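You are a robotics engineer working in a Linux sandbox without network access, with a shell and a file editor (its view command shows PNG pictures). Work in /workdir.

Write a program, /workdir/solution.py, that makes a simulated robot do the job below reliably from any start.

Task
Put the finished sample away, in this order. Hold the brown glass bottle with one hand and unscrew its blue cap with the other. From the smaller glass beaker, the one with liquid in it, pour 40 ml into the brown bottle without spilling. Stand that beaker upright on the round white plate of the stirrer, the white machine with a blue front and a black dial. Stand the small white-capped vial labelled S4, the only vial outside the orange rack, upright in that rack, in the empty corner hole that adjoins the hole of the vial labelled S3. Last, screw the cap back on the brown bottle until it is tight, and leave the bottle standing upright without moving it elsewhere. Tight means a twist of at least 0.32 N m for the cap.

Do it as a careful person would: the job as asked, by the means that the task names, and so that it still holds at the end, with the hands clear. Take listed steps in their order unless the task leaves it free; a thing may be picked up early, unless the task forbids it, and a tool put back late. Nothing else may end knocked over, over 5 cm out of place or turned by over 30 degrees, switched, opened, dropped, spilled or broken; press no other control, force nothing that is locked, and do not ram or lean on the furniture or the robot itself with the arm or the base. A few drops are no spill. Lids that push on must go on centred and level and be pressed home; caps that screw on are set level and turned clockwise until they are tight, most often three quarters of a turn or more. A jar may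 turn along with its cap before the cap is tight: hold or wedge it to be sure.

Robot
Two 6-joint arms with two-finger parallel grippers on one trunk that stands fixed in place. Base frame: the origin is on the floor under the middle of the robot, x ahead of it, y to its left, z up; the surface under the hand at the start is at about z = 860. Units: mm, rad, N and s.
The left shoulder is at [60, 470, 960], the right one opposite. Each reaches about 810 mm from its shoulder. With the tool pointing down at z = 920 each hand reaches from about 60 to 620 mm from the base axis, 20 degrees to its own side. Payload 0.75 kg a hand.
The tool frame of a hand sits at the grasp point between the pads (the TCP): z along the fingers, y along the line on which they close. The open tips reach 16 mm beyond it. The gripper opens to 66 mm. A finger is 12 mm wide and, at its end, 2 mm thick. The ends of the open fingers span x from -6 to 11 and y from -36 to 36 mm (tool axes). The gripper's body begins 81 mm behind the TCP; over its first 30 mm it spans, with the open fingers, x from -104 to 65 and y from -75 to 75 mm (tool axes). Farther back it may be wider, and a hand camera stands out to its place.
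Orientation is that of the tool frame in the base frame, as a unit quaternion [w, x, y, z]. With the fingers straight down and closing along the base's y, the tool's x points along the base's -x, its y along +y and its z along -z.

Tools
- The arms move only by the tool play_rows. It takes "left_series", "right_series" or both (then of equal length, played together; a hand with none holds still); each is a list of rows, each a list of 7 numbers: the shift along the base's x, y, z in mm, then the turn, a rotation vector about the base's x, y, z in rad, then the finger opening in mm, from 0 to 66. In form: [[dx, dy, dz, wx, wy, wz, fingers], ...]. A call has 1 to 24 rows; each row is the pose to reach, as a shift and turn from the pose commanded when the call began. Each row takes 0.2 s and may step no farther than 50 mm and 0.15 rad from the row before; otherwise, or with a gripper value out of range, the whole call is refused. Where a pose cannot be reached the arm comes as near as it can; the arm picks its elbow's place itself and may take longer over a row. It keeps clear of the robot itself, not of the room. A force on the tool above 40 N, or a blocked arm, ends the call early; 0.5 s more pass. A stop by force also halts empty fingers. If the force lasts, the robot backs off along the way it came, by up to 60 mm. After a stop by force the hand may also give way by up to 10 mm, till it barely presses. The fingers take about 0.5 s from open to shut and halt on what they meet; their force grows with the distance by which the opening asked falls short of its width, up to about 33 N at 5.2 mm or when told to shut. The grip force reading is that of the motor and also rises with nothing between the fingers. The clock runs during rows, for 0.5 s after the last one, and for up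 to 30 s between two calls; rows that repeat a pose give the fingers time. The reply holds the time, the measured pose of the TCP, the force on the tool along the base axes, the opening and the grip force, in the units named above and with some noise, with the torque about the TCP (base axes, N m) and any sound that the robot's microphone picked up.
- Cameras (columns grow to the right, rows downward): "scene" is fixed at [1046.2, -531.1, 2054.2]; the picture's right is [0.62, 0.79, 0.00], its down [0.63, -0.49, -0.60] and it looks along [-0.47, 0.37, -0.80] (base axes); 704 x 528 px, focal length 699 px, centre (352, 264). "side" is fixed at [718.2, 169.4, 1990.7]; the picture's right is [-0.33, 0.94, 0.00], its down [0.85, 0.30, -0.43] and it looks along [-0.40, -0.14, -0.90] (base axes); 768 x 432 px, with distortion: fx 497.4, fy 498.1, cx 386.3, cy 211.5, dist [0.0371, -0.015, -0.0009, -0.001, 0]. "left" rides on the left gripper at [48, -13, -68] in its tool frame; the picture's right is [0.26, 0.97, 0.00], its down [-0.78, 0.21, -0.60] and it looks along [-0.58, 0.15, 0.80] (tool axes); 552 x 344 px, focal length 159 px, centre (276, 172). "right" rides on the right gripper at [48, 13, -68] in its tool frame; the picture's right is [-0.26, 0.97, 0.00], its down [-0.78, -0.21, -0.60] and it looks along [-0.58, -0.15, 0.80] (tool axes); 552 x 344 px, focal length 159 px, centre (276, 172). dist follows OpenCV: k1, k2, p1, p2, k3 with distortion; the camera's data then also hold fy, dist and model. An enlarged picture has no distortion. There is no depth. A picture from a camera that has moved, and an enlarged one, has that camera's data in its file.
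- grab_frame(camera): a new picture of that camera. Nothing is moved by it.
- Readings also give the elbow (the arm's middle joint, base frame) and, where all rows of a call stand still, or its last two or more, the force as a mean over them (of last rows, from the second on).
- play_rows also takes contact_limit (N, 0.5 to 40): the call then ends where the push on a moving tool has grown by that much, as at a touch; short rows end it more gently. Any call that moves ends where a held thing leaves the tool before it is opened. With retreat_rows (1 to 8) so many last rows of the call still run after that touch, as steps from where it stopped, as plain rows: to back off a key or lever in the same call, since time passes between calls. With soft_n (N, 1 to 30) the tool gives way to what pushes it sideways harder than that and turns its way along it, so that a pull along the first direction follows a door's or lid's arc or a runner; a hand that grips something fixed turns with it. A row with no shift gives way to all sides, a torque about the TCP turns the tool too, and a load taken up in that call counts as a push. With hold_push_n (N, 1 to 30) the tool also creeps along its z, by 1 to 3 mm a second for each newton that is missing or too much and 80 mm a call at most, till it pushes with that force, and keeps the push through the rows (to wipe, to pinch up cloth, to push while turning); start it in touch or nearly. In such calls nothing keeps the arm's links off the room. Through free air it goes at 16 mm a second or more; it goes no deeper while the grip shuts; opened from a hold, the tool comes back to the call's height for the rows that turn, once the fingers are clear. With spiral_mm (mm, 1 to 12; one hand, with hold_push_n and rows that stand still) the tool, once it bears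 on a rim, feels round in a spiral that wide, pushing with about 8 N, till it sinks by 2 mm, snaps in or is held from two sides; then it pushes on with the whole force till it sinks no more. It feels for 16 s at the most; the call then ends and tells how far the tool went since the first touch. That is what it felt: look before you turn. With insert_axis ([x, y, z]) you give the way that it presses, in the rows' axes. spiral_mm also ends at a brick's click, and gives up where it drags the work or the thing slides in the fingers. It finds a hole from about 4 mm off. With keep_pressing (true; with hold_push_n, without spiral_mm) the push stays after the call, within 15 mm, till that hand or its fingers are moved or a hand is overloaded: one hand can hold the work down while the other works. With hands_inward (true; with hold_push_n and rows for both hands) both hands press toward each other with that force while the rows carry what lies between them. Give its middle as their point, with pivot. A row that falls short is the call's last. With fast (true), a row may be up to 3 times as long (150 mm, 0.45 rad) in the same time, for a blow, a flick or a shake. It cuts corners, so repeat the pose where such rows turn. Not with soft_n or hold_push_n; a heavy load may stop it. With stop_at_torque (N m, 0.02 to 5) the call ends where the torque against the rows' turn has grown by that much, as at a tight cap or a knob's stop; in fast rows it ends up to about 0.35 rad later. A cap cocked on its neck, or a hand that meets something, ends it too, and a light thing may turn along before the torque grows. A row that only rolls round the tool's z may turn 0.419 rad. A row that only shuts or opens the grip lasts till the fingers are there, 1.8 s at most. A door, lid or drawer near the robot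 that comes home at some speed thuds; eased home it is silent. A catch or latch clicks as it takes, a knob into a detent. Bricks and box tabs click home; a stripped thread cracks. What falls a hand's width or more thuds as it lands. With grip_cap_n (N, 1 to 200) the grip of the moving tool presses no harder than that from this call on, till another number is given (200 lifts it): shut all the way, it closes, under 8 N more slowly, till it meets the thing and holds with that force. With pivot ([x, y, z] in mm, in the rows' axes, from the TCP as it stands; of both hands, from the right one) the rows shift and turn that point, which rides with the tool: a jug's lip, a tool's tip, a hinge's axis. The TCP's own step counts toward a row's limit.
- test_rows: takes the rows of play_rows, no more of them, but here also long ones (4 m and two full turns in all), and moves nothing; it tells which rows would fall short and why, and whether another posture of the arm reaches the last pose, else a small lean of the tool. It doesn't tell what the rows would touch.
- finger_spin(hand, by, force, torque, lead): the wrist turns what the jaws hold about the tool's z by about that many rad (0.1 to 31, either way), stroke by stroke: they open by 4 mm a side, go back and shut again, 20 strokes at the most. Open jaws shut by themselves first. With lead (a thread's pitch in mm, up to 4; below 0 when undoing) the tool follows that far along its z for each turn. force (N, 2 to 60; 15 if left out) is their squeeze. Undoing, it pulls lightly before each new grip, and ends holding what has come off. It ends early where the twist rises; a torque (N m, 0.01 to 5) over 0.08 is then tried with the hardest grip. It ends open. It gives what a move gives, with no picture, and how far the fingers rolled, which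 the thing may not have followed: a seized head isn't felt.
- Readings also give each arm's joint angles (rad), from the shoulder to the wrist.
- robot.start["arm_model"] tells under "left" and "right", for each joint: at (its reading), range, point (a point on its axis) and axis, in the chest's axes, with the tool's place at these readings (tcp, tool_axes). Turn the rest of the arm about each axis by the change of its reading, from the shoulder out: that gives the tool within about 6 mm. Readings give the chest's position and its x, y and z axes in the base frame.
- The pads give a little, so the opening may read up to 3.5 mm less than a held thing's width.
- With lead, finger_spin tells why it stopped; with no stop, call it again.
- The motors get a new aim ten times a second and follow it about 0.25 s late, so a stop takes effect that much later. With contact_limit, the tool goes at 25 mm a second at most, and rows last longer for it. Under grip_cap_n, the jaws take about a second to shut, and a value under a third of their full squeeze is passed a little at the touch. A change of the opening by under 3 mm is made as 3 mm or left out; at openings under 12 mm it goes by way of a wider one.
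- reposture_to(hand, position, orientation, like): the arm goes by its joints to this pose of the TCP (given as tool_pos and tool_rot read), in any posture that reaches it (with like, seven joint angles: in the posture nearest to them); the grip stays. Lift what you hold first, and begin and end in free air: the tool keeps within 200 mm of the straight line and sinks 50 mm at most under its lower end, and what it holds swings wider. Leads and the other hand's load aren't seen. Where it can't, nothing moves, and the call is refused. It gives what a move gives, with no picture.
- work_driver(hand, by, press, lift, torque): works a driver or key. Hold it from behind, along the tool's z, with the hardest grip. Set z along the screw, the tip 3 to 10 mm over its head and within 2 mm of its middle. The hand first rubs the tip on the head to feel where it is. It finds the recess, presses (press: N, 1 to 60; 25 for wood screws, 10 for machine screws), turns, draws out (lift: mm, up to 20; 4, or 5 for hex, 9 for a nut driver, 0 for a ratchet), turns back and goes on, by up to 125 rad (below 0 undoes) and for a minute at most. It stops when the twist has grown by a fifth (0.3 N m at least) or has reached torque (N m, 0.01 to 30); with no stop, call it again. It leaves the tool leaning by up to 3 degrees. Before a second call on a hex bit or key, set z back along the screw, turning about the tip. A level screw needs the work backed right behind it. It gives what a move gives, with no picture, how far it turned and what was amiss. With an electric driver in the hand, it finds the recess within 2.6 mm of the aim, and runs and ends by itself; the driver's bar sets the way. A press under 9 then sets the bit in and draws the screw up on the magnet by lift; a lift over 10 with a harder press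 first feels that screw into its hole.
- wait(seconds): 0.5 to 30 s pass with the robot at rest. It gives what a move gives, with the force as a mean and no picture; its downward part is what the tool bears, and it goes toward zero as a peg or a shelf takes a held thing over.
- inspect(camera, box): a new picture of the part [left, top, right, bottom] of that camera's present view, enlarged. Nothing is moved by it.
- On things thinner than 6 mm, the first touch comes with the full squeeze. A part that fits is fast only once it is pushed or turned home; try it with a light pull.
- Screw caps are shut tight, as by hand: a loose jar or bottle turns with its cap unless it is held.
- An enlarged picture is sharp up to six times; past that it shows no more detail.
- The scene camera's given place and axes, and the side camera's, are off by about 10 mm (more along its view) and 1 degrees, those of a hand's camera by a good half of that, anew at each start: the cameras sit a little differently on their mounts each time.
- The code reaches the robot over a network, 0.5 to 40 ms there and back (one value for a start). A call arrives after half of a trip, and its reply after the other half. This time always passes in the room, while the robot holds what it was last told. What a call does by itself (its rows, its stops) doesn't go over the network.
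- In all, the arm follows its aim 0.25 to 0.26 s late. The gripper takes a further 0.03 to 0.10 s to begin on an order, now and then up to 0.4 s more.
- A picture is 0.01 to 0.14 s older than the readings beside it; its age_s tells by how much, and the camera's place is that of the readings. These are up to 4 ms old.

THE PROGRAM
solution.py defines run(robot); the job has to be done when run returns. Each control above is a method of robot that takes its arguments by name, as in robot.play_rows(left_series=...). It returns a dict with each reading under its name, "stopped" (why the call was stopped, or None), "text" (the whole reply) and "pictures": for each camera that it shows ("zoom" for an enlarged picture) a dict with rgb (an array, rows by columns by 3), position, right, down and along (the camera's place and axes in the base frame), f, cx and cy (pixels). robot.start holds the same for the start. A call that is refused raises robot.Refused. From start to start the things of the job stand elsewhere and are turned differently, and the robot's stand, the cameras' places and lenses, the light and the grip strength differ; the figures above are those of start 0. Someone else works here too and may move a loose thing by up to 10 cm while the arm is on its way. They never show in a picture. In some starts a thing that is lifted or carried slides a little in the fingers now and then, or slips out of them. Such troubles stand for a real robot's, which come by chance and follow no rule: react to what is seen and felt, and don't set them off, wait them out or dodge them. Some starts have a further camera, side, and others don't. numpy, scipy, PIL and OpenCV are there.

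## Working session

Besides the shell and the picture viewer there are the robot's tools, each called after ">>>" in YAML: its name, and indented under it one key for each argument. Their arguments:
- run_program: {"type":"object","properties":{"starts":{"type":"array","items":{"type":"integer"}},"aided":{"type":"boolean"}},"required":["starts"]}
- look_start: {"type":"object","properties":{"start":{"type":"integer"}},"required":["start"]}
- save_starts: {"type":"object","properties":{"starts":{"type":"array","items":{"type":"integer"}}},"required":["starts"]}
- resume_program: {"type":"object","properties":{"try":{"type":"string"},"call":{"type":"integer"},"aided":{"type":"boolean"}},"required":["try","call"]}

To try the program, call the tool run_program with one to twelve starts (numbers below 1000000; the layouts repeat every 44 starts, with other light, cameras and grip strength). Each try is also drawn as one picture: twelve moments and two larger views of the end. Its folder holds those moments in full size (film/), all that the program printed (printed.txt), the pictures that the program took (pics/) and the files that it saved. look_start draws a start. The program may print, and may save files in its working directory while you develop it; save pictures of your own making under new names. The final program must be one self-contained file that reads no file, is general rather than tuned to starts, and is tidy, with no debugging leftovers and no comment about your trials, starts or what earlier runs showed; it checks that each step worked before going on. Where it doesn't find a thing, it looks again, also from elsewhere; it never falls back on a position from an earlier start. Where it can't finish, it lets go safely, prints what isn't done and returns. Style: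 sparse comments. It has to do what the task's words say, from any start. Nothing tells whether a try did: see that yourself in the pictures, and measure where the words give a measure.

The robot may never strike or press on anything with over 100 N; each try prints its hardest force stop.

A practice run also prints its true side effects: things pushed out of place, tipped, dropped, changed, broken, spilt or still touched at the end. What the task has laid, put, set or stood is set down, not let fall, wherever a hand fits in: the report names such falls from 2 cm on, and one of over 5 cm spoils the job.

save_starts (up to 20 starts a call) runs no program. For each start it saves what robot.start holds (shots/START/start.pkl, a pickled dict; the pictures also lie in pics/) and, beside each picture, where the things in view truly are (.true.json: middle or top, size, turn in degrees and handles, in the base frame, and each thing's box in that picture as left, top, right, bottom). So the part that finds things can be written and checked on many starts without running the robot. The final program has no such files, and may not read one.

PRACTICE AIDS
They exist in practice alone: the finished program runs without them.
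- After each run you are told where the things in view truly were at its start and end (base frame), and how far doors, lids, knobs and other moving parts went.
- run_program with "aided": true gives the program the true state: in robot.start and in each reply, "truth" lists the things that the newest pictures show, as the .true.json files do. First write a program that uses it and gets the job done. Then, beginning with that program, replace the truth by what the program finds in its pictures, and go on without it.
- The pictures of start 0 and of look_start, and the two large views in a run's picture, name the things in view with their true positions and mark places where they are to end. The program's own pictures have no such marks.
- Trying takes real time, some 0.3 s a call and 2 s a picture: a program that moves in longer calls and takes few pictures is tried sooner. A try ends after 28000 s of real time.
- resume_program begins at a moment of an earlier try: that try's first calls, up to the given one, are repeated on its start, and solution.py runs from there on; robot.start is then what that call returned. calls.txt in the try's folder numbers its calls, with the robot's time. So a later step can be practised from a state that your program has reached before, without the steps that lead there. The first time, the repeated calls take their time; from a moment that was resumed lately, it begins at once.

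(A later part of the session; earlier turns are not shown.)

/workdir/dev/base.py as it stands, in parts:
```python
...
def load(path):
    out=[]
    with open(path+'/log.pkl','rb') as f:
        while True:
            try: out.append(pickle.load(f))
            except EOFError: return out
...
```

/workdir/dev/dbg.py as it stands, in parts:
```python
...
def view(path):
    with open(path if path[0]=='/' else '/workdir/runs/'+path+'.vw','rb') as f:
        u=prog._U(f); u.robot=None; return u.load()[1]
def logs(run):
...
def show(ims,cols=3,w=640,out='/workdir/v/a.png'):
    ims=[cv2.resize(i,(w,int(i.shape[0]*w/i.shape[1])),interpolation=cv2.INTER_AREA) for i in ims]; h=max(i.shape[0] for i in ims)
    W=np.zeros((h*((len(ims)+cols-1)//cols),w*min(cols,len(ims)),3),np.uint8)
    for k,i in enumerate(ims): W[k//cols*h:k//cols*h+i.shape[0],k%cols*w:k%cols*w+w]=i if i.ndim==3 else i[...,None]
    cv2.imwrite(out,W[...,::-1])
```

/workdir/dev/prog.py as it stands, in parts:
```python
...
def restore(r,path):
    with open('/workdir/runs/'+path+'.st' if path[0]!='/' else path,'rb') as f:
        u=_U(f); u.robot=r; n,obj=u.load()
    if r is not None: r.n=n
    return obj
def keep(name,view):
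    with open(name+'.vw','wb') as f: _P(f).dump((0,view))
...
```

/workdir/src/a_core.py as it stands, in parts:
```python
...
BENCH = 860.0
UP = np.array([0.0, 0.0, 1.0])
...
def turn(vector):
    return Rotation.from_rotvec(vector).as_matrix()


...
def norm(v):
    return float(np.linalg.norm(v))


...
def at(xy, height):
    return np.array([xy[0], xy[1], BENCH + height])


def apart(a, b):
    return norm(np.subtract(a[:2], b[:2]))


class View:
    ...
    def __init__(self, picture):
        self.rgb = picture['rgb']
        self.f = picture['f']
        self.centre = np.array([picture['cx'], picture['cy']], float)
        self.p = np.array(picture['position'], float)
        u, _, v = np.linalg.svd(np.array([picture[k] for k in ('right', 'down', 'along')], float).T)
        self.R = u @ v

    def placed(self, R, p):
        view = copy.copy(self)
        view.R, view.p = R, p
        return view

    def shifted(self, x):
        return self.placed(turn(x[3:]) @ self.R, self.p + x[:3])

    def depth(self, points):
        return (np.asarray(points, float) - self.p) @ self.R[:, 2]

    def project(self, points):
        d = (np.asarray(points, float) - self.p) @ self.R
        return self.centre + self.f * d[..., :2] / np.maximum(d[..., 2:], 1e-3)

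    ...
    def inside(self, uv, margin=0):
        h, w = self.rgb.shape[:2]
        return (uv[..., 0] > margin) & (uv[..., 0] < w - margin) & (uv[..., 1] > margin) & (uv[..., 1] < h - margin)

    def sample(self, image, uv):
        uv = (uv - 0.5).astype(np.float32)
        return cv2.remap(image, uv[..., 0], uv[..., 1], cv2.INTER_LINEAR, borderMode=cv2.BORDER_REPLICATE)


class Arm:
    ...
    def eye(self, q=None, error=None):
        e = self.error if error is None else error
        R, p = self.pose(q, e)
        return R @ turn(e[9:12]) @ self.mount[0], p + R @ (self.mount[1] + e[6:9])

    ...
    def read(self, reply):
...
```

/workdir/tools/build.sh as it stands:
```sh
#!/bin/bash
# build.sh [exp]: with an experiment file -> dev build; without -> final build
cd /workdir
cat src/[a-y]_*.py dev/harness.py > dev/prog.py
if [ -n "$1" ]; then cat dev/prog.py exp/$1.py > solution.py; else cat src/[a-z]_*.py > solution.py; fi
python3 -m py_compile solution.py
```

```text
truly, parts that move: fluorescence detector zero key slides from 0 (shut) to 1 (open) mm: -0 at the start, -0 to -0 on the way, -0 at the end; fluorescence detector read key slides from 0 (shut) to 1 (open) mm: -0 at the start, -0 to -0 on the way, -0 at the end; cell lid turns from 0 (shut) to 120 (open) degrees: -0 at the start, -0 to -0 on the way, -0 at the end; syringe plunger slides from 0 (shut) to 60 (open) mm: -0 at the start, -0 to -0 on the way, -0 at the end; fluorescence detector ok key slides from 0 (shut) to 1 (open) mm: -0 at the start, -0 to -0 on the way, -0 at the end; mixer cup slides from 0 (shut) to 4 (open) mm: -0 at the start, -0 to -0 on the way, -0 at the end; stirrer dial turns from 0 (shut) to 180 (open) degrees: 0 at the start, 0 to 0 on the way, 0 at the end; spare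 eject button slides from 0 (shut) to 2 (open) mm: -0 at the start, -0 to -0 on the way, -0 at the end
right 12 - 8 - 13 11 10 24 8 16 -
left 8 18 16 24 - - - 9 19 19 17
saved cal at call 60
saved data at call 84

start 19: the program ran to its end; ended at 183 s after 85 calls; force stops 0; side effects: none; picture: runs/020_start19/film.png
truly, at the start (base frame, mm): lab bottle middle [332.0, -63.0, 928.0], turned -125.0 degrees; small beaker middle [394.0, -194.0, 896.0], turned 56.0 degrees; stirrer plate top [700.0, -120.0, 930.0], turned -90.0 degrees; sample vial middle [400.0, 100.0, 888.0], turned -90.0 degrees; vial rack back third hole top [583.0, 134.0, 864.0], turned -87.0 degrees; cap middle [332.0, -63.0, 989.0], turned -125.0 degrees; fluorescence detector zero key middle [601.0, 640.0, 992.0], slid to -0.0 (shut 0.0, open 1.0); fluorescence detector ex key middle [600.0, 660.0, 999.0], slid to -0.0 (shut 0.0, open 1.0); glass syringe middle [537.0, 374.0, 865.0], turned 86.0 degrees; fluorescence detector read key middle [601.0, 640.0, 961.0], slid to -0.0 (shut 0.0, open 1.0); vial cap middle [400.0, 100.0, 914.0], turned -90.0 degrees; cell lid middle [694.0, 511.0, 1059.0], turned to -0.0 degrees (shut 0.0, open 120.0); syringe plunger middle [531.0, 296.0, 865.0], slid to -0.0 (shut 0.0, open 60.0); fluorescence detector ok key middle [600.0, 668.0, 953.0], slid to -0.0 (shut 0.0, open 1.0); sealed reference cell middle [608.0, 389.0, 891.0], turned -94.0 degrees; medium beaker middle [535.0, -110.0, 907.0], turned -70.0 degrees
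truly, at the end (base frame, mm): lab bottle middle [332.0, -63.0, 928.0], turned -125.0 degrees; small beaker middle [394.0, -194.0, 896.0], turned 56.0 degrees; stirrer plate top [700.0, -120.0, 930.0], turned -90.0 degrees; sample vial middle [400.0, 100.0, 888.0], turned -90.0 degrees; vial rack back third hole top [583.0, 134.0, 864.0], turned -87.0 degrees; vial cap middle [400.0, 100.0, 914.0], turned -90.0 degrees; cap middle [332.0, -63.0, 989.0], turned -125.0 degrees; vial cap middle [541.0, 132.0, 918.0], turned -84.0 degrees; vial cap middle [539.0, 174.0, 918.0], turned -92.0 degrees; vial cap middle [537.0, 216.0, 918.0], turned -100.0 degrees; sample vial middle [541.0, 132.0, 892.0], turned -84.0 degrees; sample vial middle [539.0, 174.0, 892.0], turned -92.0 degrees; vial cap middle [581.0, 176.0, 918.0], turned -76.0 degrees; bottle cap middle [650.0, 5.0, 1023.0], turned -90.0 degrees; sample vial middle [537.0, 216.0, 892.0], turned -100.0 degrees; sample vial middle [581.0, 176.0, 892.0], turned -76.0 degrees
truly, parts that move: fluorescence detector zero key slides from 0 (shut) to 1 (open) mm: -0 at the start, -0 to -0 on the way, -0 at the end; fluorescence detector ex key slides from 0 (shut) to 1 (open) mm: -0 at the start, -0 to -0 on the way, -0 at the end; fluorescence detector read key slides from 0 (shut) to 1 (open) mm: -0 at the start, -0 to -0 on the way, -0 at the end; cell lid turns from 0 (shut) to 120 (open) degrees: -0 at the start, -0 to -0 on the way, -0 at the end; syringe plunger slides from 0 (shut) to 60 (open) mm: -0 at the start, -0 to -0 on the way, -0 at the end; fluorescence detector ok key slides from 0 (shut) to 1 (open) mm: -0 at the start, -0 to -0 on the way, -0 at the end; mixer cup slides from 0 (shut) to 4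 (open) mm: -0 at the start, -0 to -0 on the way, -0 at the end; stirrer dial turns from 0 (shut) to 180 (open) degrees: 0 at the start, 0 to 0 on the way, 0 at the end
right 29 16 29 24 - - - 11 17 24 37
left - 17 13 25 10 24 8 31 29 22 -
saved cal at call 61
saved data at call 85

start 25: the program ran to its end; ended at 187 s after 85 calls; force stops 0; side effects: none; picture: runs/020_start25/film.png
truly, at the start (base frame, mm): lab bottle middle [313.0, -176.0, 928.0], turned -178.0 degrees; small beaker middle [393.0, -296.0, 896.0], turned -8.0 degrees; stirrer plate top [650.0, -220.0, 930.0], turned -90.0 degrees; sample vial middle [350.0, 0.0, 888.0], turned -90.0 degrees; vial rack back third hole top [533.0, 34.0, 864.0], turned -87.0 degrees; cap middle [313.0, -176.0, 989.0], turned -178.0 degrees; fluorescence detector zero key middle [551.0, 541.0, 992.0], slid to -0.0 (shut 0.0, open 1.0); fluorescence detector read key middle [551.0, 541.0, 961.0], slid to -0.0 (shut 0.0, open 1.0); fluorescence detector ok key middle [550.0, 569.0, 953.0], slid to -0.0 (shut 0.0, open 1.0); cell lid middle [644.0, 411.0, 1059.0], turned to -0.0 degrees (shut 0.0, open 120.0); medium beaker middle [485.0, -210.0, 907.0], turned -70.0 degrees; sponge middle [475.0, -350.0, 873.0]; measuring cylinder middle [490.0, -540.0, 985.0], turned -90.0 degrees; mixer cup middle [580.0, -430.0, 951.0], slid to -0.0 (shut 0.0, open 4.0); stirrer dial middle [536.0, -259.0, 894.0], turned to 0.0 degrees (shut 0.0, open 180.0); fluorescence detector power button middle [546.0, 613.0, 880.0], slid to -0.0 (shut 0.0, open 3.0)
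truly, at the end (base frame, mm): lab bottle middle [313.0, -176.0, 928.0], turned -178.0 degrees; small beaker middle [393.0, -296.0, 896.0], turned -8.0 degrees; stirrer plate top [650.0, -220.0, 930.0], turned -90.0 degrees; sample vial middle [350.0, 0.0, 888.0], turned -90.0 degrees; vial rack back third hole top [533.0, 34.0, 864.0], turned -87.0 degrees; vial cap middle [350.0, 0.0, 914.0], turned -90.0 degrees; cap middle [313.0, -176.0, 989.0], turned -178.0 degrees; vial cap middle [491.0, 32.0, 918.0], turned -84.0 degrees; vial cap middle [489.0, 74.0, 918.0], turned -92.0 degrees; vial cap middle [487.0, 116.0, 918.0], turned -100.0 degrees; sample vial middle [491.0, 32.0, 892.0], turned -84.0 degrees; sample vial middle [489.0, 74.0, 892.0], turned -92.0 degrees; vial cap middle [531.0, 76.0, 918.0], turned -76.0 degrees; bottle cap middle [600.0, -95.0, 1023.0], turned -90.0 degrees; sample vial middle [487.0, 116.0, 892.0], turned -100.0 degrees; sample vial middle [531.0, 76.0, 892.0], turned -76.0 degrees
truly, parts that move: fluorescence detector zero key slides from 0 (shut) to 1 (open) mm: -0 at the start, -0 to -0 on the way, -0 at the end; fluorescence detector read key slides from 0 (shut) to 1 (open) mm: -0 at the start, -0 to -0 on the way, -0 at the end; fluorescence detector ok key slides from 0 (shut) to 1 (open) mm: -0 at the start, -0 to -0 on the way, -0 at the end; cell lid turns from 0 (shut) to 120 (open) degrees: -0 at the start, -0 to -0 on the way, -0 at the end; mixer cup slides from 0 (shut) to 4 (open) mm: -0 at the start, -0 to -0 on the way, -0 at the end; stirrer dial turns from 0 (shut) to 180 (open) degrees: 0 at the start, 0 to 0 on the way, 0 at the end; fluorescence detector power button slides from 0 (shut) to 3 (open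) mm: -0 at the start, -0 to -0 on the way, -0 at the end; spare eject button slides from 0 (shut) to 2 (open) mm: -0 at the start, -0 to -0 on the way, -0 at the end
right 27 20 22 34 - 17 15 35 12 24 21
left 24 25 38 28 12 18 - 18 23 29 25
saved cal at call 61
saved data at call 85

start 31: the program ran to its end; ended at 190 s after 85 calls; force stops 0; side effects: none; picture: runs/020_start31/film.png
truly, at the start (base frame, mm): lab bottle middle [471.0, -73.0, 928.0], turned -95.0 degrees; small beaker middle [437.0, -286.0, 896.0], turned 69.0 degrees; stirrer plate top [700.0, -220.0, 930.0], turned -90.0 degrees; sample vial middle [400.0, 0.0, 888.0], turned -90.0 degrees; vial rack back third hole top [583.0, 34.0, 864.0], turned -87.0 degrees; cap middle [471.0, -73.0, 989.0], turned -95.0 degrees; fluorescence detector zero key middle [601.0, 540.0, 992.0], slid to -0.0 (shut 0.0, open 1.0); fluorescence detector ex key middle [600.0, 560.0, 999.0], slid to -0.0 (shut 0.0, open 1.0); fluorescence detector digit three key middle [600.0, 577.0, 999.0], slid to -0.0 (shut 0.0, open 1.0); fluorescence detector em key middle [600.0, 560.0, 984.0], slid to -0.0 (shut 0.0, open 1.0); vial cap middle [400.0, 0.0, 914.0], turned -90.0 degrees; fluorescence detector digit one key middle [599.0, 610.0, 999.0], slid to -0.0 (shut 0.0, open 1.0); fluorescence detector read key middle [601.0, 540.0, 961.0], slid to -0.0 (shut 0.0, open 1.0); fluorescence detector ok key middle [600.0, 568.0, 953.0], slid to -0.0 (shut 0.0, open 1.0); medium beaker middle [535.0, -210.0, 907.0], turned -70.0 degrees; bottle cap middle [650.0, -95.0, 1023.0], turned -90.0 degrees
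truly, at the end (base frame, mm): lab bottle middle [471.0, -73.0, 928.0], turned -95.0 degrees; small beaker middle [437.0, -286.0, 896.0], turned 69.0 degrees; stirrer plate top [700.0, -220.0, 930.0], turned -90.0 degrees; sample vial middle [400.0, 0.0, 888.0], turned -90.0 degrees; vial rack back third hole top [583.0, 34.0, 864.0], turned -87.0 degrees; cap middle [471.0, -73.0, 989.0], turned -95.0 degrees; vial cap middle [400.0, 0.0, 914.0], turned -90.0 degrees; vial cap middle [541.0, 32.0, 918.0], turned -84.0 degrees; vial cap middle [539.0, 74.0, 918.0], turned -92.0 degrees; vial cap middle [537.0, 116.0, 918.0], turned -100.0 degrees; sample vial middle [541.0, 32.0, 892.0], turned -84.0 degrees; sample vial middle [539.0, 74.0, 892.0], turned -92.0 degrees; vial cap middle [581.0, 76.0, 918.0], turned -76.0 degrees; bottle cap middle [650.0, -95.0, 1023.0], turned -90.0 degrees; sample vial middle [537.0, 116.0, 892.0], turned -100.0 degrees; sample vial middle [581.0, 76.0, 892.0], turned -76.0 degrees
truly, parts that move: fluorescence detector zero key slides from 0 (shut) to 1 (open) mm: -0 at the start, -0 to -0 on the way, -0 at the end; fluorescence detector ex key slides from 0 (shut) to 1 (open) mm: -0 at the start, -0 to -0 on the way, -0 at the end; fluorescence detector digit three key slides from 0 (shut) to 1 (open) mm: -0 at the start, -0 to -0 on the way, -0 at the end; fluorescence detector em key slides from 0 (shut) to 1 (open) mm: -0 at the start, -0 to -0 on the way, -0 at the end; fluorescence detector digit one key slides from 0 (shut) to 1 (open) mm: -0 at the start, -0 to -0 on the way, -0 at the end; fluorescence detector read key slides from 0 (shut) to 1 (open) mm: -0 at the start, -0 to -0 on the way, -0 at the end; fluorescence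 detector ok key slides from 0 (shut) to 1 (open) mm: -0 at the start, -0 to -0 on the way, -0 at the end; cell lid turns from 0 (shut) to 120 (open) degrees: -0 at the start, -0 to -0 on the way, -0 at the end
right - 28 21 32 15 15 - 30 22 24 10
left 27 30 35 30 13 20 - 24 21 33 25
saved cal at call 61
saved data at call 85

start 35: the program ran to its end; ended at 168 s after 84 calls; force stops 0; side effects: none; picture: runs/020_start35/film.png
truly, at the start (base frame, mm): lab bottle middle [369.0, -206.0, 928.0], turned 151.0 degrees; small beaker middle [320.0, -325.0, 896.0], turned 167.0 degrees; stirrer plate top [650.0, -270.0, 930.0], turned -90.0 degrees; sample vial middle [350.0, -50.0, 888.0], turned -90.0 degrees; vial rack back third hole top [533.0, -16.0, 864.0], turned -87.0 degrees; cap middle [369.0, -206.0, 989.0], turned 151.0 degrees; fluorescence detector ex key middle [550.0, 510.0, 999.0], slid to -0.0 (shut 0.0, open 1.0); fluorescence detector digit three key middle [550.0, 527.0, 999.0], slid to -0.0 (shut 0.0, open 1.0); fluorescence detector zero key middle [551.0, 491.0, 992.0], slid to -0.0 (shut 0.0, open 1.0); fluorescence detector digit two key middle [549.0, 544.0, 999.0], slid to -0.0 (shut 0.0, open 1.0); fluorescence detector read key middle [551.0, 491.0, 961.0], slid to -0.0 (shut 0.0, open 1.0); fluorescence detector ok key middle [550.0, 519.0, 953.0], slid to -0.0 (shut 0.0, open 1.0); vial cap middle [350.0, -50.0, 914.0], turned -90.0 degrees; medium beaker middle [485.0, -260.0, 907.0], turned -70.0 degrees; cell lid middle [644.0, 361.0, 1059.0], turned to -0.0 degrees (shut 0.0, open 120.0); bottle cap middle [600.0, -145.0, 1023.0], turned -90.0 degrees
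truly, at the end (base frame, mm): lab bottle middle [369.0, -206.0, 928.0], turned 151.0 degrees; small beaker middle [320.0, -325.0, 896.0], turned 167.0 degrees; stirrer plate top [650.0, -270.0, 930.0], turned -90.0 degrees; sample vial middle [350.0, -50.0, 888.0], turned -90.0 degrees; vial rack back third hole top [533.0, -16.0, 864.0], turned -87.0 degrees; vial cap middle [350.0, -50.0, 914.0], turned -90.0 degrees; cap middle [369.0, -206.0, 989.0], turned 151.0 degrees; vial cap middle [491.0, -18.0, 918.0], turned -84.0 degrees; vial cap middle [489.0, 24.0, 918.0], turned -92.0 degrees; vial cap middle [487.0, 66.0, 918.0], turned -100.0 degrees; sample vial middle [491.0, -18.0, 892.0], turned -84.0 degrees; sample vial middle [489.0, 24.0, 892.0], turned -92.0 degrees; vial cap middle [531.0, 26.0, 918.0], turned -76.0 degrees; bottle cap middle [600.0, -145.0, 1023.0], turned -90.0 degrees; sample vial middle [487.0, 66.0, 892.0], turned -100.0 degrees; sample vial middle [531.0, 26.0, 892.0], turned -76.0 degrees
truly, parts that move: fluorescence detector ex key slides from 0 (shut) to 1 (open) mm: -0 at the start, -0 to -0 on the way, -0 at the end; fluorescence detector digit three key slides from 0 (shut) to 1 (open) mm: -0 at the start, -0 to -0 on the way, -0 at the end; fluorescence detector zero key slides from 0 (shut) to 1 (open) mm: -0 at the start, -0 to -0 on the way, -0 at the end; fluorescence detector digit two key slides from 0 (shut) to 1 (open) mm: -0 at the start, -0 to -0 on the way, -0 at the end; fluorescence detector read key slides from 0 (shut) to 1 (open) mm: -0 at the start, -0 to -0 on the way, -0 at the end; fluorescence detector ok key slides from 0 (shut) to 1 (open) mm: -0 at the start, -0 to -0 on the way, -0 at the end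; cell lid turns from 0 (shut) to 120 (open) degrees: -0 at the start, -0 to -0 on the way, -0 at the end; mixer cup slides from 0 (shut) to 4 (open) mm: -0 at the start, -0 to -0 on the way, -0 at the end
right 21 18 21 25 10 16 - 25 17 - 21
left 17 25 27 32 11 9 - 15 19 26 22
saved cal at call 59
saved data at call 84

start 43: the program crashed; ended at 171 s after 78 calls; force stops 0; side effects: none; picture: runs/020_start43/film.png
truly, at the start (base frame, mm): lab bottle middle [413.0, -87.0, 928.0], turned 138.0 degrees; small beaker middle [429.0, -295.0, 896.0], turned -170.0 degrees; stirrer plate top [750.0, -220.0, 930.0], turned -90.0 degrees; sample vial middle [450.0, 0.0, 888.0], turned -90.0 degrees; vial rack back third hole top [633.0, 34.0, 864.0], turned -87.0 degrees; cap middle [413.0, -87.0, 989.0], turned 138.0 degrees; vial cap middle [450.0, 0.0, 914.0], turned -90.0 degrees; fluorescence detector zero key middle [651.0, 541.0, 992.0], slid to -0.0 (shut 0.0, open 1.0); fluorescence detector ex key middle [650.0, 560.0, 999.0], slid to -0.0 (shut 0.0, open 1.0); fluorescence detector read key middle [651.0, 541.0, 961.0], slid to -0.0 (shut 0.0, open 1.0); fluorescence detector ok key middle [650.0, 569.0, 953.0], slid to -0.0 (shut 0.0, open 1.0); medium beaker middle [585.0, -210.0, 907.0], turned -70.0 degrees
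truly, at the end (base frame, mm): lab bottle middle [413.0, -87.0, 928.0], turned 138.0 degrees; small beaker middle [429.0, -295.0, 896.0], turned -170.0 degrees; stirrer plate top [750.0, -220.0, 930.0], turned -90.0 degrees; sample vial middle [450.0, 0.0, 888.0], turned -90.0 degrees; vial rack back third hole top [633.0, 34.0, 864.0], turned -87.0 degrees; cap middle [413.0, -87.0, 989.0], turned 138.0 degrees; vial cap middle [450.0, 0.0, 914.0], turned -90.0 degrees; vial cap middle [591.0, 32.0, 918.0], turned -84.0 degrees; vial cap middle [589.0, 74.0, 918.0], turned -92.0 degrees; sample vial middle [591.0, 32.0, 892.0], turned -84.0 degrees; vial cap middle [587.0, 116.0, 918.0], turned -100.0 degrees; sample vial middle [589.0, 74.0, 892.0], turned -92.0 degrees; vial cap middle [631.0, 76.0, 918.0], turned -76.0 degrees; sample vial middle [587.0, 116.0, 892.0], turned -100.0 degrees; stir bar middle [588.0, -111.0, 864.0], turned -70.0 degrees; vial rack middle [610.0, 75.0, 873.0], turned -87.0 degrees
truly, parts that move: fluorescence detector zero key slides from 0 (shut) to 1 (open) mm: -0 at the start, -0 to -0 on the way, -0 at the end; fluorescence detector ex key slides from 0 (shut) to 1 (open) mm: -0 at the start, -0 to -0 on the way, -0 at the end; fluorescence detector read key slides from 0 (shut) to 1 (open) mm: -0 at the start, -0 to -0 on the way, -0 at the end; fluorescence detector ok key slides from 0 (shut) to 1 (open) mm: -0 at the start, -0 to -0 on the way, -0 at the end; mixer cup slides from 0 (shut) to 4 (open) mm: -0 at the start, -0 to -0 on the way, -0 at the end; stirrer dial turns from 0 (shut) to 180 (open) degrees: 0 at the start, 0 to 0 on the way, 0 at the end; spare eject button slides from 0 (shut) to 2 (open) mm: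 -0 at the start, -0 to -0 on the way, -0 at the end; spare disc tray slides from 0 (shut) to 140 (open) mm: 0 at the start, 0 to 0 on the way, 0 at the end
right 20 19 - 34 19 18 15 31 30 21 22
left 30 22 33 36 - 15 8 22 23 29 21
saved cal at call 62
Traceback (most recent call last):
  File "solution.py", line 691, in run
    R=facing(bearing(H-L.base)+.2,.8,np.pi); L.swing(L.solve(R,at(H,200)-40*R[:,2]),rest=1); D['rack']=L.look(at(H+[-20,40,0],30),90)
                                             ~~~~~~~^^^^^^^^^^^^^^^^^^^^^^^^^^^^^^^^^^^^^^^
  File "solution.py", line 272, in swing
    poses = [self.forward(self.q + s * (goal - self.q)) for s in np.linspace(0, 1, 9)]
                                        ~~~~~^~~~~~~~
TypeError: unsupported operand type(s) for -: 'NoneType' and 'float'
```

```bash
cd /workdir; cat >> dev/dbg.py <<'EOF'
DS=[2,3,5,11,13,14,16,19,25,31,35]
def data(s): return restore(None,'020_start%d/data'%s)
EOF
cat > dev/an5.py <<'EOF'
from dbg import *
ims=[]
for s in DS[:6]:
    b,L,R,D=data(s); ims+= [D['ks'].rgb,D['k'][0].rgb,D['k'][1].rgb,D['bl'].rgb,D['label'].rgb]
show(ims,5,384)
EOF
cd dev; python3 an5.py
```

```text
(no output)
```

View /workdir/v/a.png

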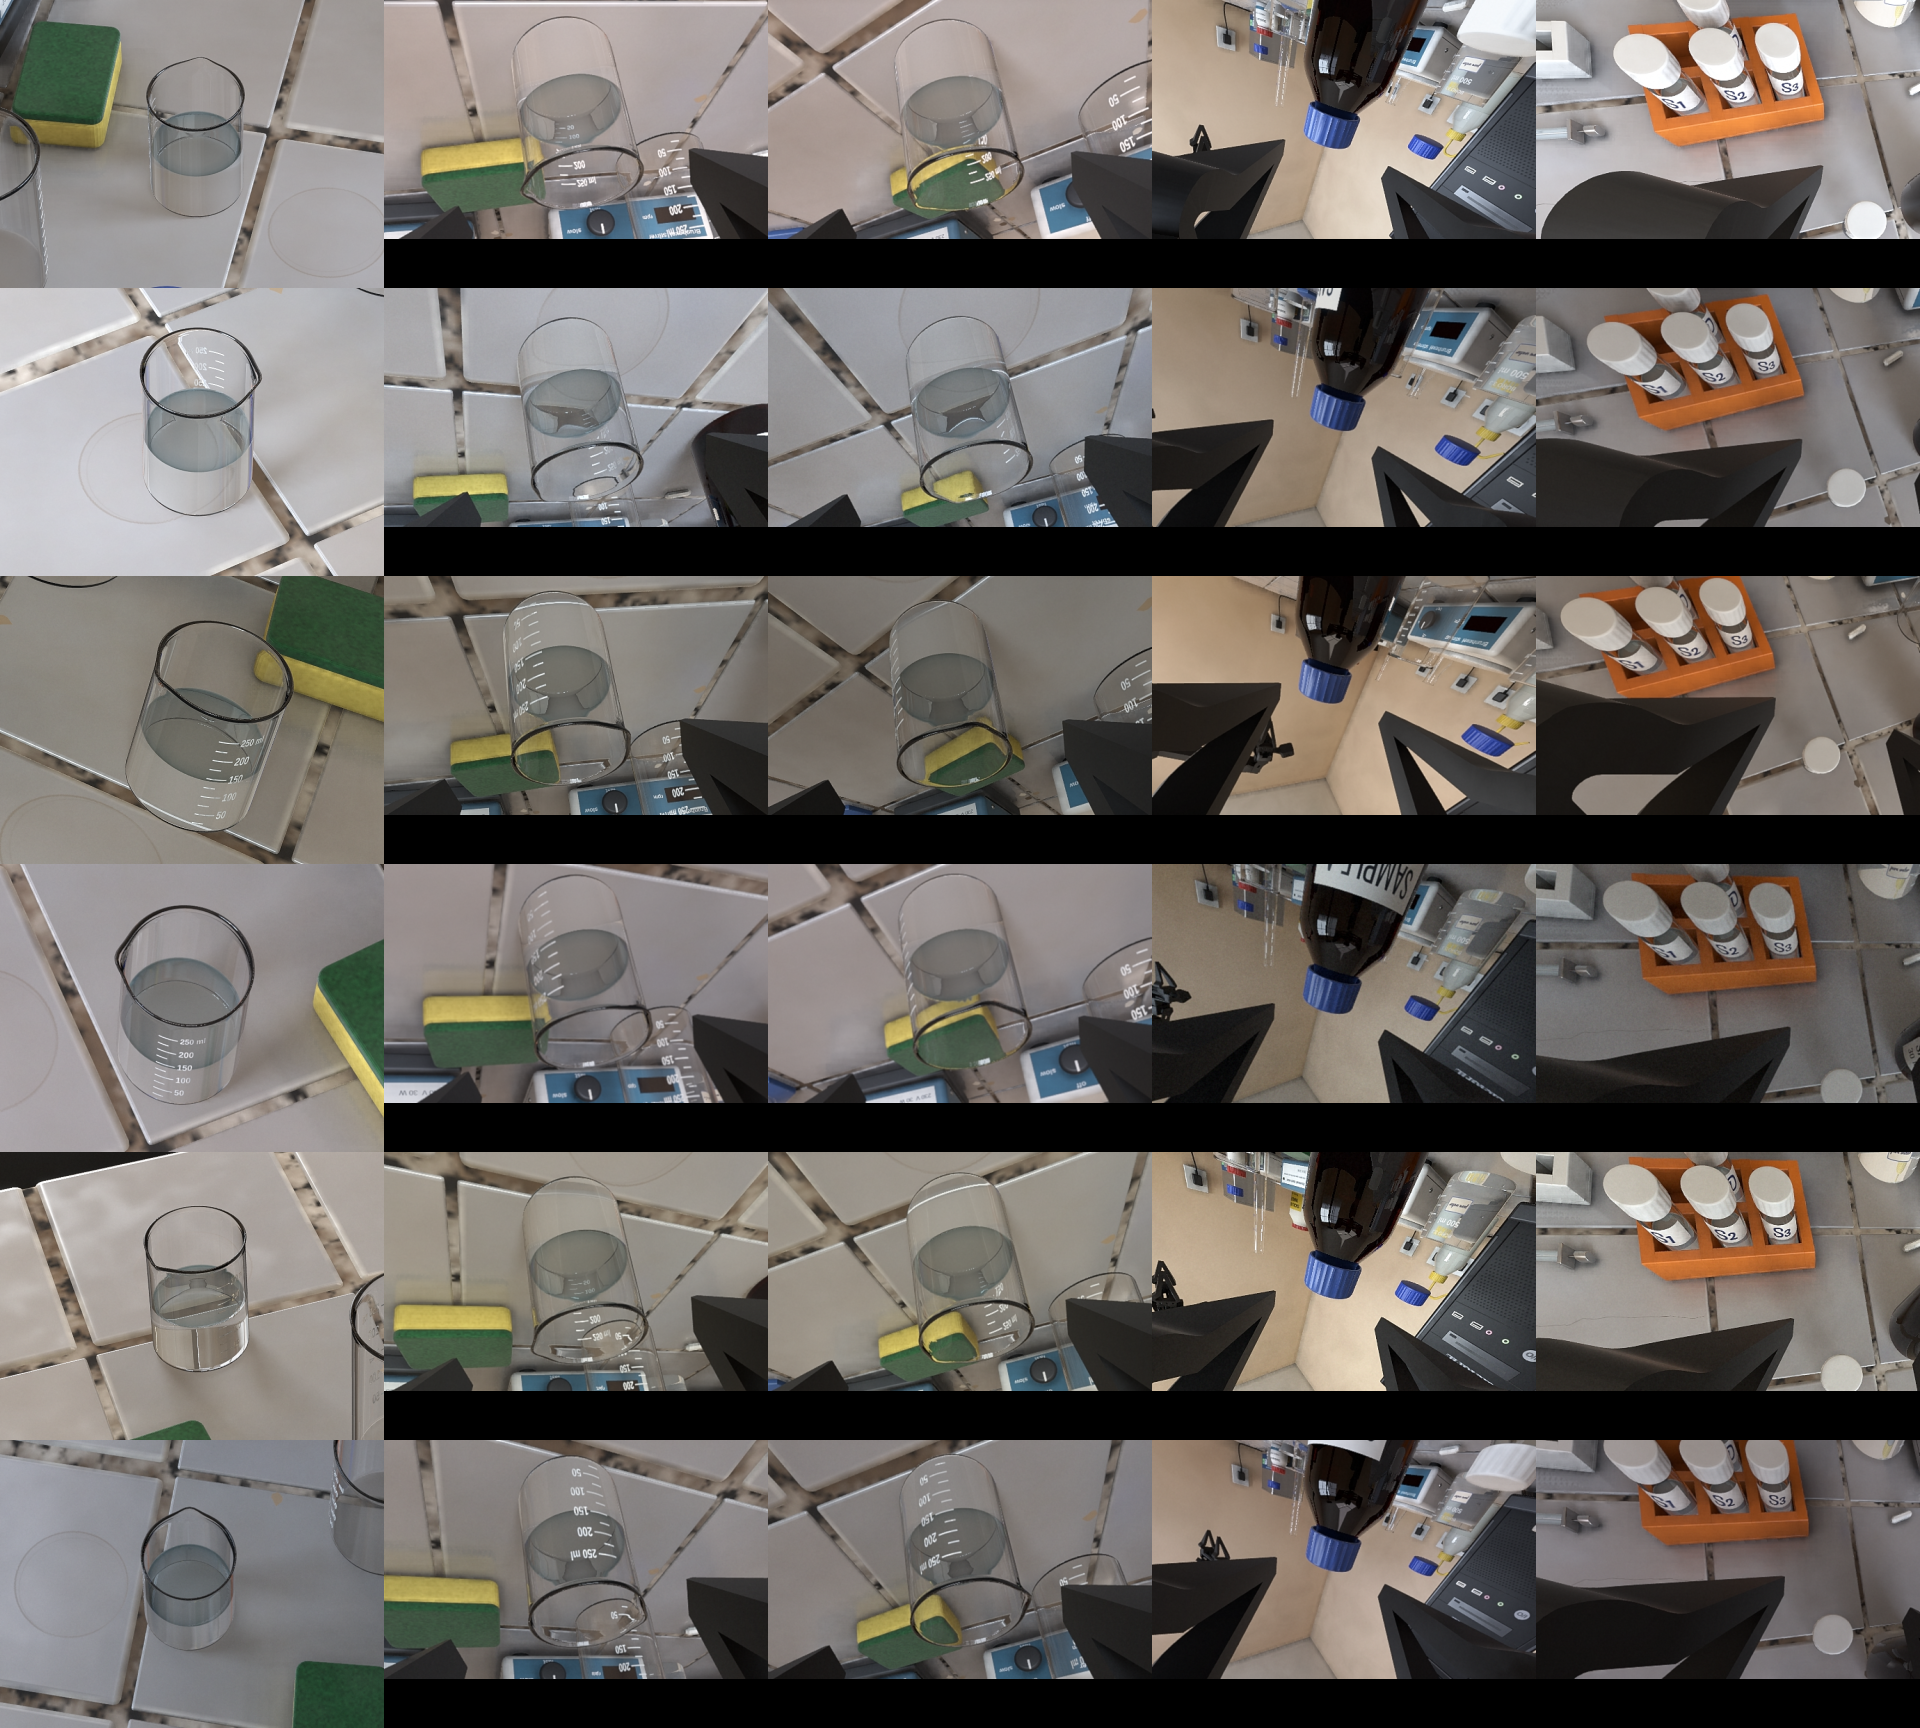

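```bash
cd /workdir; cat > src/c_fit.py <<'EOF'


def tones(rgb):
    """Colours on a scale on which a step of 1 is one percent."""
    return 100 * np.log(rgb.astype(np.float32) + 15)


def brightness(rgb):
    return tones(rgb).mean(2)


def darkness(rgb):
    return -brightness(rgb)


def blueness(rgb):
    return tones(rgb) @ np.float32([-1, 0, 1])


def orangeness(rgb):
    return tones(rgb) @ np.float32([1.3, 0, -1])


def wetness(rgb):
    return tones(rgb) @ np.float32([-2.3, 0.9, 0.9])


def ring(radius, z, n=72):
    a = np.arange(n) * 2 * np.pi / n
    return np.c_[radius * np.cos(a), radius * np.sin(a), np.full(n, float(z))]


def rectangle(middle, size, z, n=12):
    s, o = (np.arange(n) + 1) / (n + 1) - 0.5, np.full(n, 0.5)
    return np.c_[middle[0] + size[0] * np.r_[s, o, -s, -o], middle[1] + size[1] * np.r_[-o, s, o, -s], np.full(4 * n, float(z))]


class Edge:
    """A contour of a thing: a step down in a signal from inside to outside, or a line of some width."""

    def __init__(self, points, signal, contrast, width=0.0, hull=False, either=False, keep=None):
        self.cloud, self.signal, self.contrast = np.vstack(points), signal, contrast
        self.width, self.hull, self.either, self.keep = width, hull, either, keep

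    def points(self, project):
        if not self.hull:
            return self.cloud
        uv = project(self.cloud)
        hull = cv2.convexHull(uv.astype(np.float32), returnPoints=False).ravel()
        hull = np.r_[hull, hull[0]]
        way = np.r_[0, np.cumsum(np.linalg.norm(np.diff(uv[hull], axis=0), axis=1))]
        stops = np.linspace(0, way[-1], 90, endpoint=False)
        return np.column_stack([np.interp(stops, way, self.cloud[hull, k]) for k in range(3)])

    def strength(self, inner, on, outer):
        if not self.width:
            return np.abs(inner - outer) if self.either else inner - outer
        ridge = on - 0.7 * np.maximum(inner, outer) - 0.3 * np.minimum(inner, outer)
        return np.maximum(ridge, 0.7 * np.minimum(inner, outer) + 0.3 * np.maximum(inner, outer) - on) if self.either else ridge

    def seek(self, view, place, reach):
        """Where the contour lies in a view, up to reach mm off: points, pixels, normals per mm, count of points in view."""
        points = self.points(lambda cloud: view.project(place(cloud)))
        uv = view.project(place(points))
        scale = view.f / max(view.depth(place(points)).mean(), 20)
        soft = max(1.0, 0.35 * scale * self.width if self.width else 0.1 * scale * reach)
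        along = np.roll(uv, -1, 0) - np.roll(uv, 1, 0)
        out = along[:, ::-1] * [1, -1] / np.maximum(np.linalg.norm(along, axis=1, keepdims=True), 1e-6)
        out *= np.sign(((uv - uv.mean(0)) * out).sum())
        n = int(2 * (reach * scale + 6 * soft))
        steps = np.arange(-n, n + 1) / 2
        spots = uv[:, None] + steps[:, None] * out[:, None]
        values = sum(view.sample(view.signal(self.signal), spots + k * along[:, None] / 8) for k in (-1, 0, 1)) / 3
        values = cv2.GaussianBlur(values, (2 * int(6 * soft) + 1, 1), 2 * soft, borderType=cv2.BORDER_REPLICATE)
        gap = int(round((5 if self.width else 3) * soft))
        score = self.strength(np.roll(values, gap, 1), values, np.roll(values, -gap, 1))
        peak = (score >= np.roll(score, 1, 1)) & (score >= np.roll(score, -1, 1)) & (np.abs(steps) <= reach * scale + 0.5)
        merit = np.tanh(score / (4 * self.contrast)) * (1 - 0.5 * (steps / (reach * scale + 1)) ** 2)
        k = np.where(peak, merit, -2).argmax(1)
        a, b, c = (score[np.arange(len(k)), k + d] for d in (-1, 0, 1))
        shown = view.inside(uv, 3) & (True if self.keep is None else self.keep(points))
        good = shown & peak.any(1) & (b > self.contrast)
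        offset = steps[k] + 0.25 * (a - c) / np.minimum(a + c - 2 * b, -1e-6)
        return points[good], (uv + offset[:, None] * out)[good], out[good] / scale, shown.sum()


STANDING = (10, 10, 0.01, 1e-5, 1e-5, 1e-5)


def fit(views, edges, p, R=np.eye(3), spread=STANDING, reaches=(6, 3, 1.5)):
    """Fit a thing's pose to its edges; gives its place, its axes and the share of the edges found in each view."""
    p0, spread, x = np.array(p, float), np.array(spread, float), np.zeros(6)

    def placed(y, points):
        return p0 + y[:3] + points @ (turn(y[3:]) @ R).T

    def misses(y):
        return [((views[i].project(placed(y, points)) - uv) * out).sum(1) for i, points, uv, out, _ in found]

    for reach in reaches:
        found = [(i, *edge.seek(view, lambda points: placed(x, points), reach)) for i, view in enumerate(views) for edge in edges]
        x = least_squares(lambda y: np.r_[np.concatenate(misses(y)) * 4 / reach, y / spread], x, loss='cauchy',
                          x_scale=spread, max_nfev=25).x
    share = np.zeros((2, len(views)))
    for m, (i, *_, n) in zip(misses(x), found):
        share[:, i] += (np.abs(m) < 0.5 * reaches[-1]).sum(), n
    return p0 + x[:3], turn(x[3:]) @ R, share[0] / np.maximum(share[1], 30)


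class Plane:
    """A level grid on which pictures are laid to search them for things of known height."""

    def __init__(self, low, high, step=1.5):
        self.step = step
        self.xy = np.dstack(np.meshgrid(np.arange(low[0], high[0], step), np.arange(low[1], high[1], step), indexing='ij'))

    def lay(self, view, signal, height):
        """A view's signal on the grid at this height, and where it is in view and sharp."""
        points = np.dstack([self.xy, np.full(self.xy.shape[:2], BENCH + height)])
        uv = view.project(points)
        blur = ((points - view.p) ** 2).sum(2) / max(view.p[2] - BENCH - height, 1) / view.f
        return view.sample(view.signal(signal), uv), view.inside(uv, 1) & (view.depth(points) > 10) & (blur < 6)

    def circles(self, view, radius, height, signal, contrast, line=False):
        """For each place, the share of a circle round it that shows in the view."""
        flat, valid = self.lay(view, signal, height)
        flat = cv2.GaussianBlur(flat, (0, 0), 0.7)
        edge = Edge([ring(radius, height)], signal, contrast, width=line)

        def moved(image, d):
            shift = np.float32([[1, 0, -d[1] / self.step], [0, 1, -d[0] / self.step]])
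            return cv2.warpAffine(image, shift, image.shape[::-1], borderMode=cv2.BORDER_REPLICATE)

        total = np.zeros_like(flat)
        for out in ring(1, 0, 20):
            across = np.cross(UP, out)
            smooth = (moved(flat, 2 * across) + moved(flat, -2 * across)) / 2
            gap = out * (3 if line else 2)
            strength = edge.strength(moved(smooth, -gap), smooth, moved(smooth, gap))
            total += moved(np.clip(strength / contrast, -0.5, 1) * valid, radius * out) / 20
        return total

    def peaks(self, score, count=3, gap=30):
        """The best places and their scores."""
        score, found = score.copy(), []
        for _ in range(count):
            best = np.unravel_index(score.argmax(), score.shape)
            found.append((at(self.xy[best], 0), float(score[best])))
            score[np.linalg.norm(self.xy - self.xy[best], axis=2) < gap] = -1
        return found

    def search(self, views, circles, count=3):
        """The places at which most views show these circles."""
        shares = np.sort([sum(self.circles(view, *circle) for circle in circles) for view in views], axis=0)
        return self.peaks(shares[-max(2, len(views) // 4):].mean(0), count)
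EOF
python3 - <<'EOF'
s=open('/workdir/src/a_core.py').read()
s=s.replace('''        self.R = u @ v

''','''        self.R = u @ v
        self.signals = {}

    def signal(self, make):
        if make not in self.signals:
            self.signals[make] = make(self.rgb)
        return self.signals[make]

''')
open('/workdir/src/a_core.py','w').write(s)
s=open('/workdir/dev/dbg.py').read()
s=s.replace("def data(s): return restore(None,'020_start%d/data'%s)","""def data(s):
    b,L,R,D=restore(None,'020_start%d/data'%s); A={'left':L,'right':R}
    def fresh(v): v.signals={}; return v
    D['views']=[fresh(v.placed(*A[a].eye(v.q))) for a,v in D['cal']]+[fresh(b.overview)]
    for k in ('ks','br','bl','rack','vial','label'):
        if k in D: fresh(D[k])
    for v in D['k']: fresh(v)
    return b,L,R,D""")
s=s.replace("u.robot=None; return u.load()[1]","u.robot=None; v=u.load()[1]; v.signals={}; return v")
open('/workdir/dev/dbg.py','w').write(s)
EOF
tools/build.sh d1; cat > dev/an6.py <<'EOF'
from dbg import *
for s in DS:
    b,L,R,D=data(s); t=time.time(); V=D['views']; pl=Plane((270,-520),(850,320)); o=[]
    for name,key,circ_ in (('bottle','B',[(23,142,blueness,25)]),('body','B',[(35,88,darkness,30),(35,2,darkness,30)]),('beaker','K',[(26,70,darkness,6,True)]),('vial','V',[(14.7,60,brightness,8)]),('plate','P',[(70,70,brightness,6)])):
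        f=pl.search(V,circ_,4); d=[apart(p,D[key]) for p,_ in f]; k=int(np.argmin(d))
        other=max(sc for (p,sc),dd in zip(f,d) if dd>20 and not (name=='vial' and apart(p,D['H']+[-20,42,0])<80)) if name!='vial' else [round(x[1],2) for x in f]
        o.append('%s #%d %s %.2f/%s'%(name,k,(f[k][0]-D[key])[:2].round().astype(int),f[k][1],np.round(other,2) if name!='vial' else ''))
    print(s,*o,'%.0fs'%(time.time()-t),sep=' | ',flush=True)
EOF
cd dev; python3 an6.py
```

```text
2 | bottle #0 [-1 -3] 0.91/0.57 | body #0 [-1 -3] 1.21/0.61 | beaker #0 [-2 -2] 0.70/0.3 | vial #1 [-2 -4] 0.99/ | plate #0 [-4 -3] 0.58/0.43 | 12s
3 | bottle #0 [4 2] 0.93/0.56 | body #0 [6 0] 1.25/0.53 | beaker #0 [4 0] 0.57/0.28 | vial #1 [4 0] 1.00/ | plate #0 [ 2 -2] 0.89/0.48 | 12s
5 | bottle #0 [-2 -6] 0.81/0.62 | body #0 [-4 -4] 1.29/0.51 | beaker #0 [-4 -6] 0.55/0.23 | vial #1 [-2 -5] 1.00/ | plate #0 [-5 -8] 0.73/0.52 | 12s
11 | bottle #0 [-5  2] 0.81/0.56 | body #0 [-5  2] 1.16/0.47 | beaker #0 [-3  2] 0.76/0.26 | vial #0 [-7  1] 1.00/ | plate #0 [-7  4] 0.64/0.49 | 11s
13 | bottle #0 [-1  3] 0.81/0.53 | body #0 [-1  3] 1.24/0.48 | beaker #0 [0 3] 0.76/0.3 | vial #0 [-4  2] 1.00/ | plate #0 [0 5] 0.61/0.44 | 12s
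14 | bottle #0 [-2  2] 0.80/0.55 | body #0 [-2  1] 1.24/0.53 | beaker #0 [-2  0] 0.80/0.24 | vial #0 [-4  1] 1.00/ | plate #0 [-2  2] 0.68/0.44 | 11s
16 | bottle #0 [-6  2] 0.76/0.57 | body #0 [-4  4] 1.16/0.49 | beaker #0 [-4  6] 0.68/0.26 | vial #0 [-7  4] 1.00/ | plate #0 [-6  8] 0.61/0.47 | 12s
19 | bottle #0 [-6  0] 0.79/0.56 | body #0 [-8  2] 1.21/0.49 | beaker #0 [-6  2] 0.72/0.26 | vial #1 [-10   1] 1.00/ | plate #0 [-8  4] 0.56/0.45 | 11s
25 | bottle #0 [0 0] 0.85/0.59 | body #0 [0 1] 1.21/0.56 | beaker #0 [2 0] 0.70/0.29 | vial #1 [0 0] 1.00/ | plate #0 [-2  0] 0.86/0.48 | 12s
31 | bottle #0 [-4  3] 0.83/0.53 | body #0 [-6  3] 1.08/0.49 | beaker #0 [-4  4] 0.62/0.27 | vial #0 [-8  2] 1.00/ | plate #0 [-7  6] 0.61/0.49 | 11s
35 | bottle #0 [ 2 -2] 0.84/0.63 | body #0 [ 0 -2] 1.18/0.51 | beaker #0 [-2 -2] 0.55/0.24 | vial #1 [-2 -2] 1.00/ | plate #0 [-5 -2] 0.72/0.49 | 11s
```

```bash
cd /workdir; cat > dev/an7.py <<'EOF'
from dbg import *
def flat(v,c,h,half=100,s=3):
    a=np.arange(-half,half,1/s); x,y=np.meshgrid(-a,-a,indexing='ij')
    g=np.dstack([c[0]+x,c[1]+y,np.full_like(x,BENCH+h)])
    im=v.sample(v.rgb,v.project(g)).copy()
    for k in range(0,len(a),10*s): im[k,::6]=(0,255,0); im[::6,k]=(0,255,0)
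    return im
ims=[flat(view('014_start12/plate_s'),(697,-113),70)]
b,L,R,D=data(19)
for i in (3,8,19,22): ims.append(flat(D['views'][i],D['P']+[-8,4,0],70))
ims.append(D['br'].rgb)
show(ims,3,600)
EOF
cd dev; python3 an7.py
```

```text
(no output)
```

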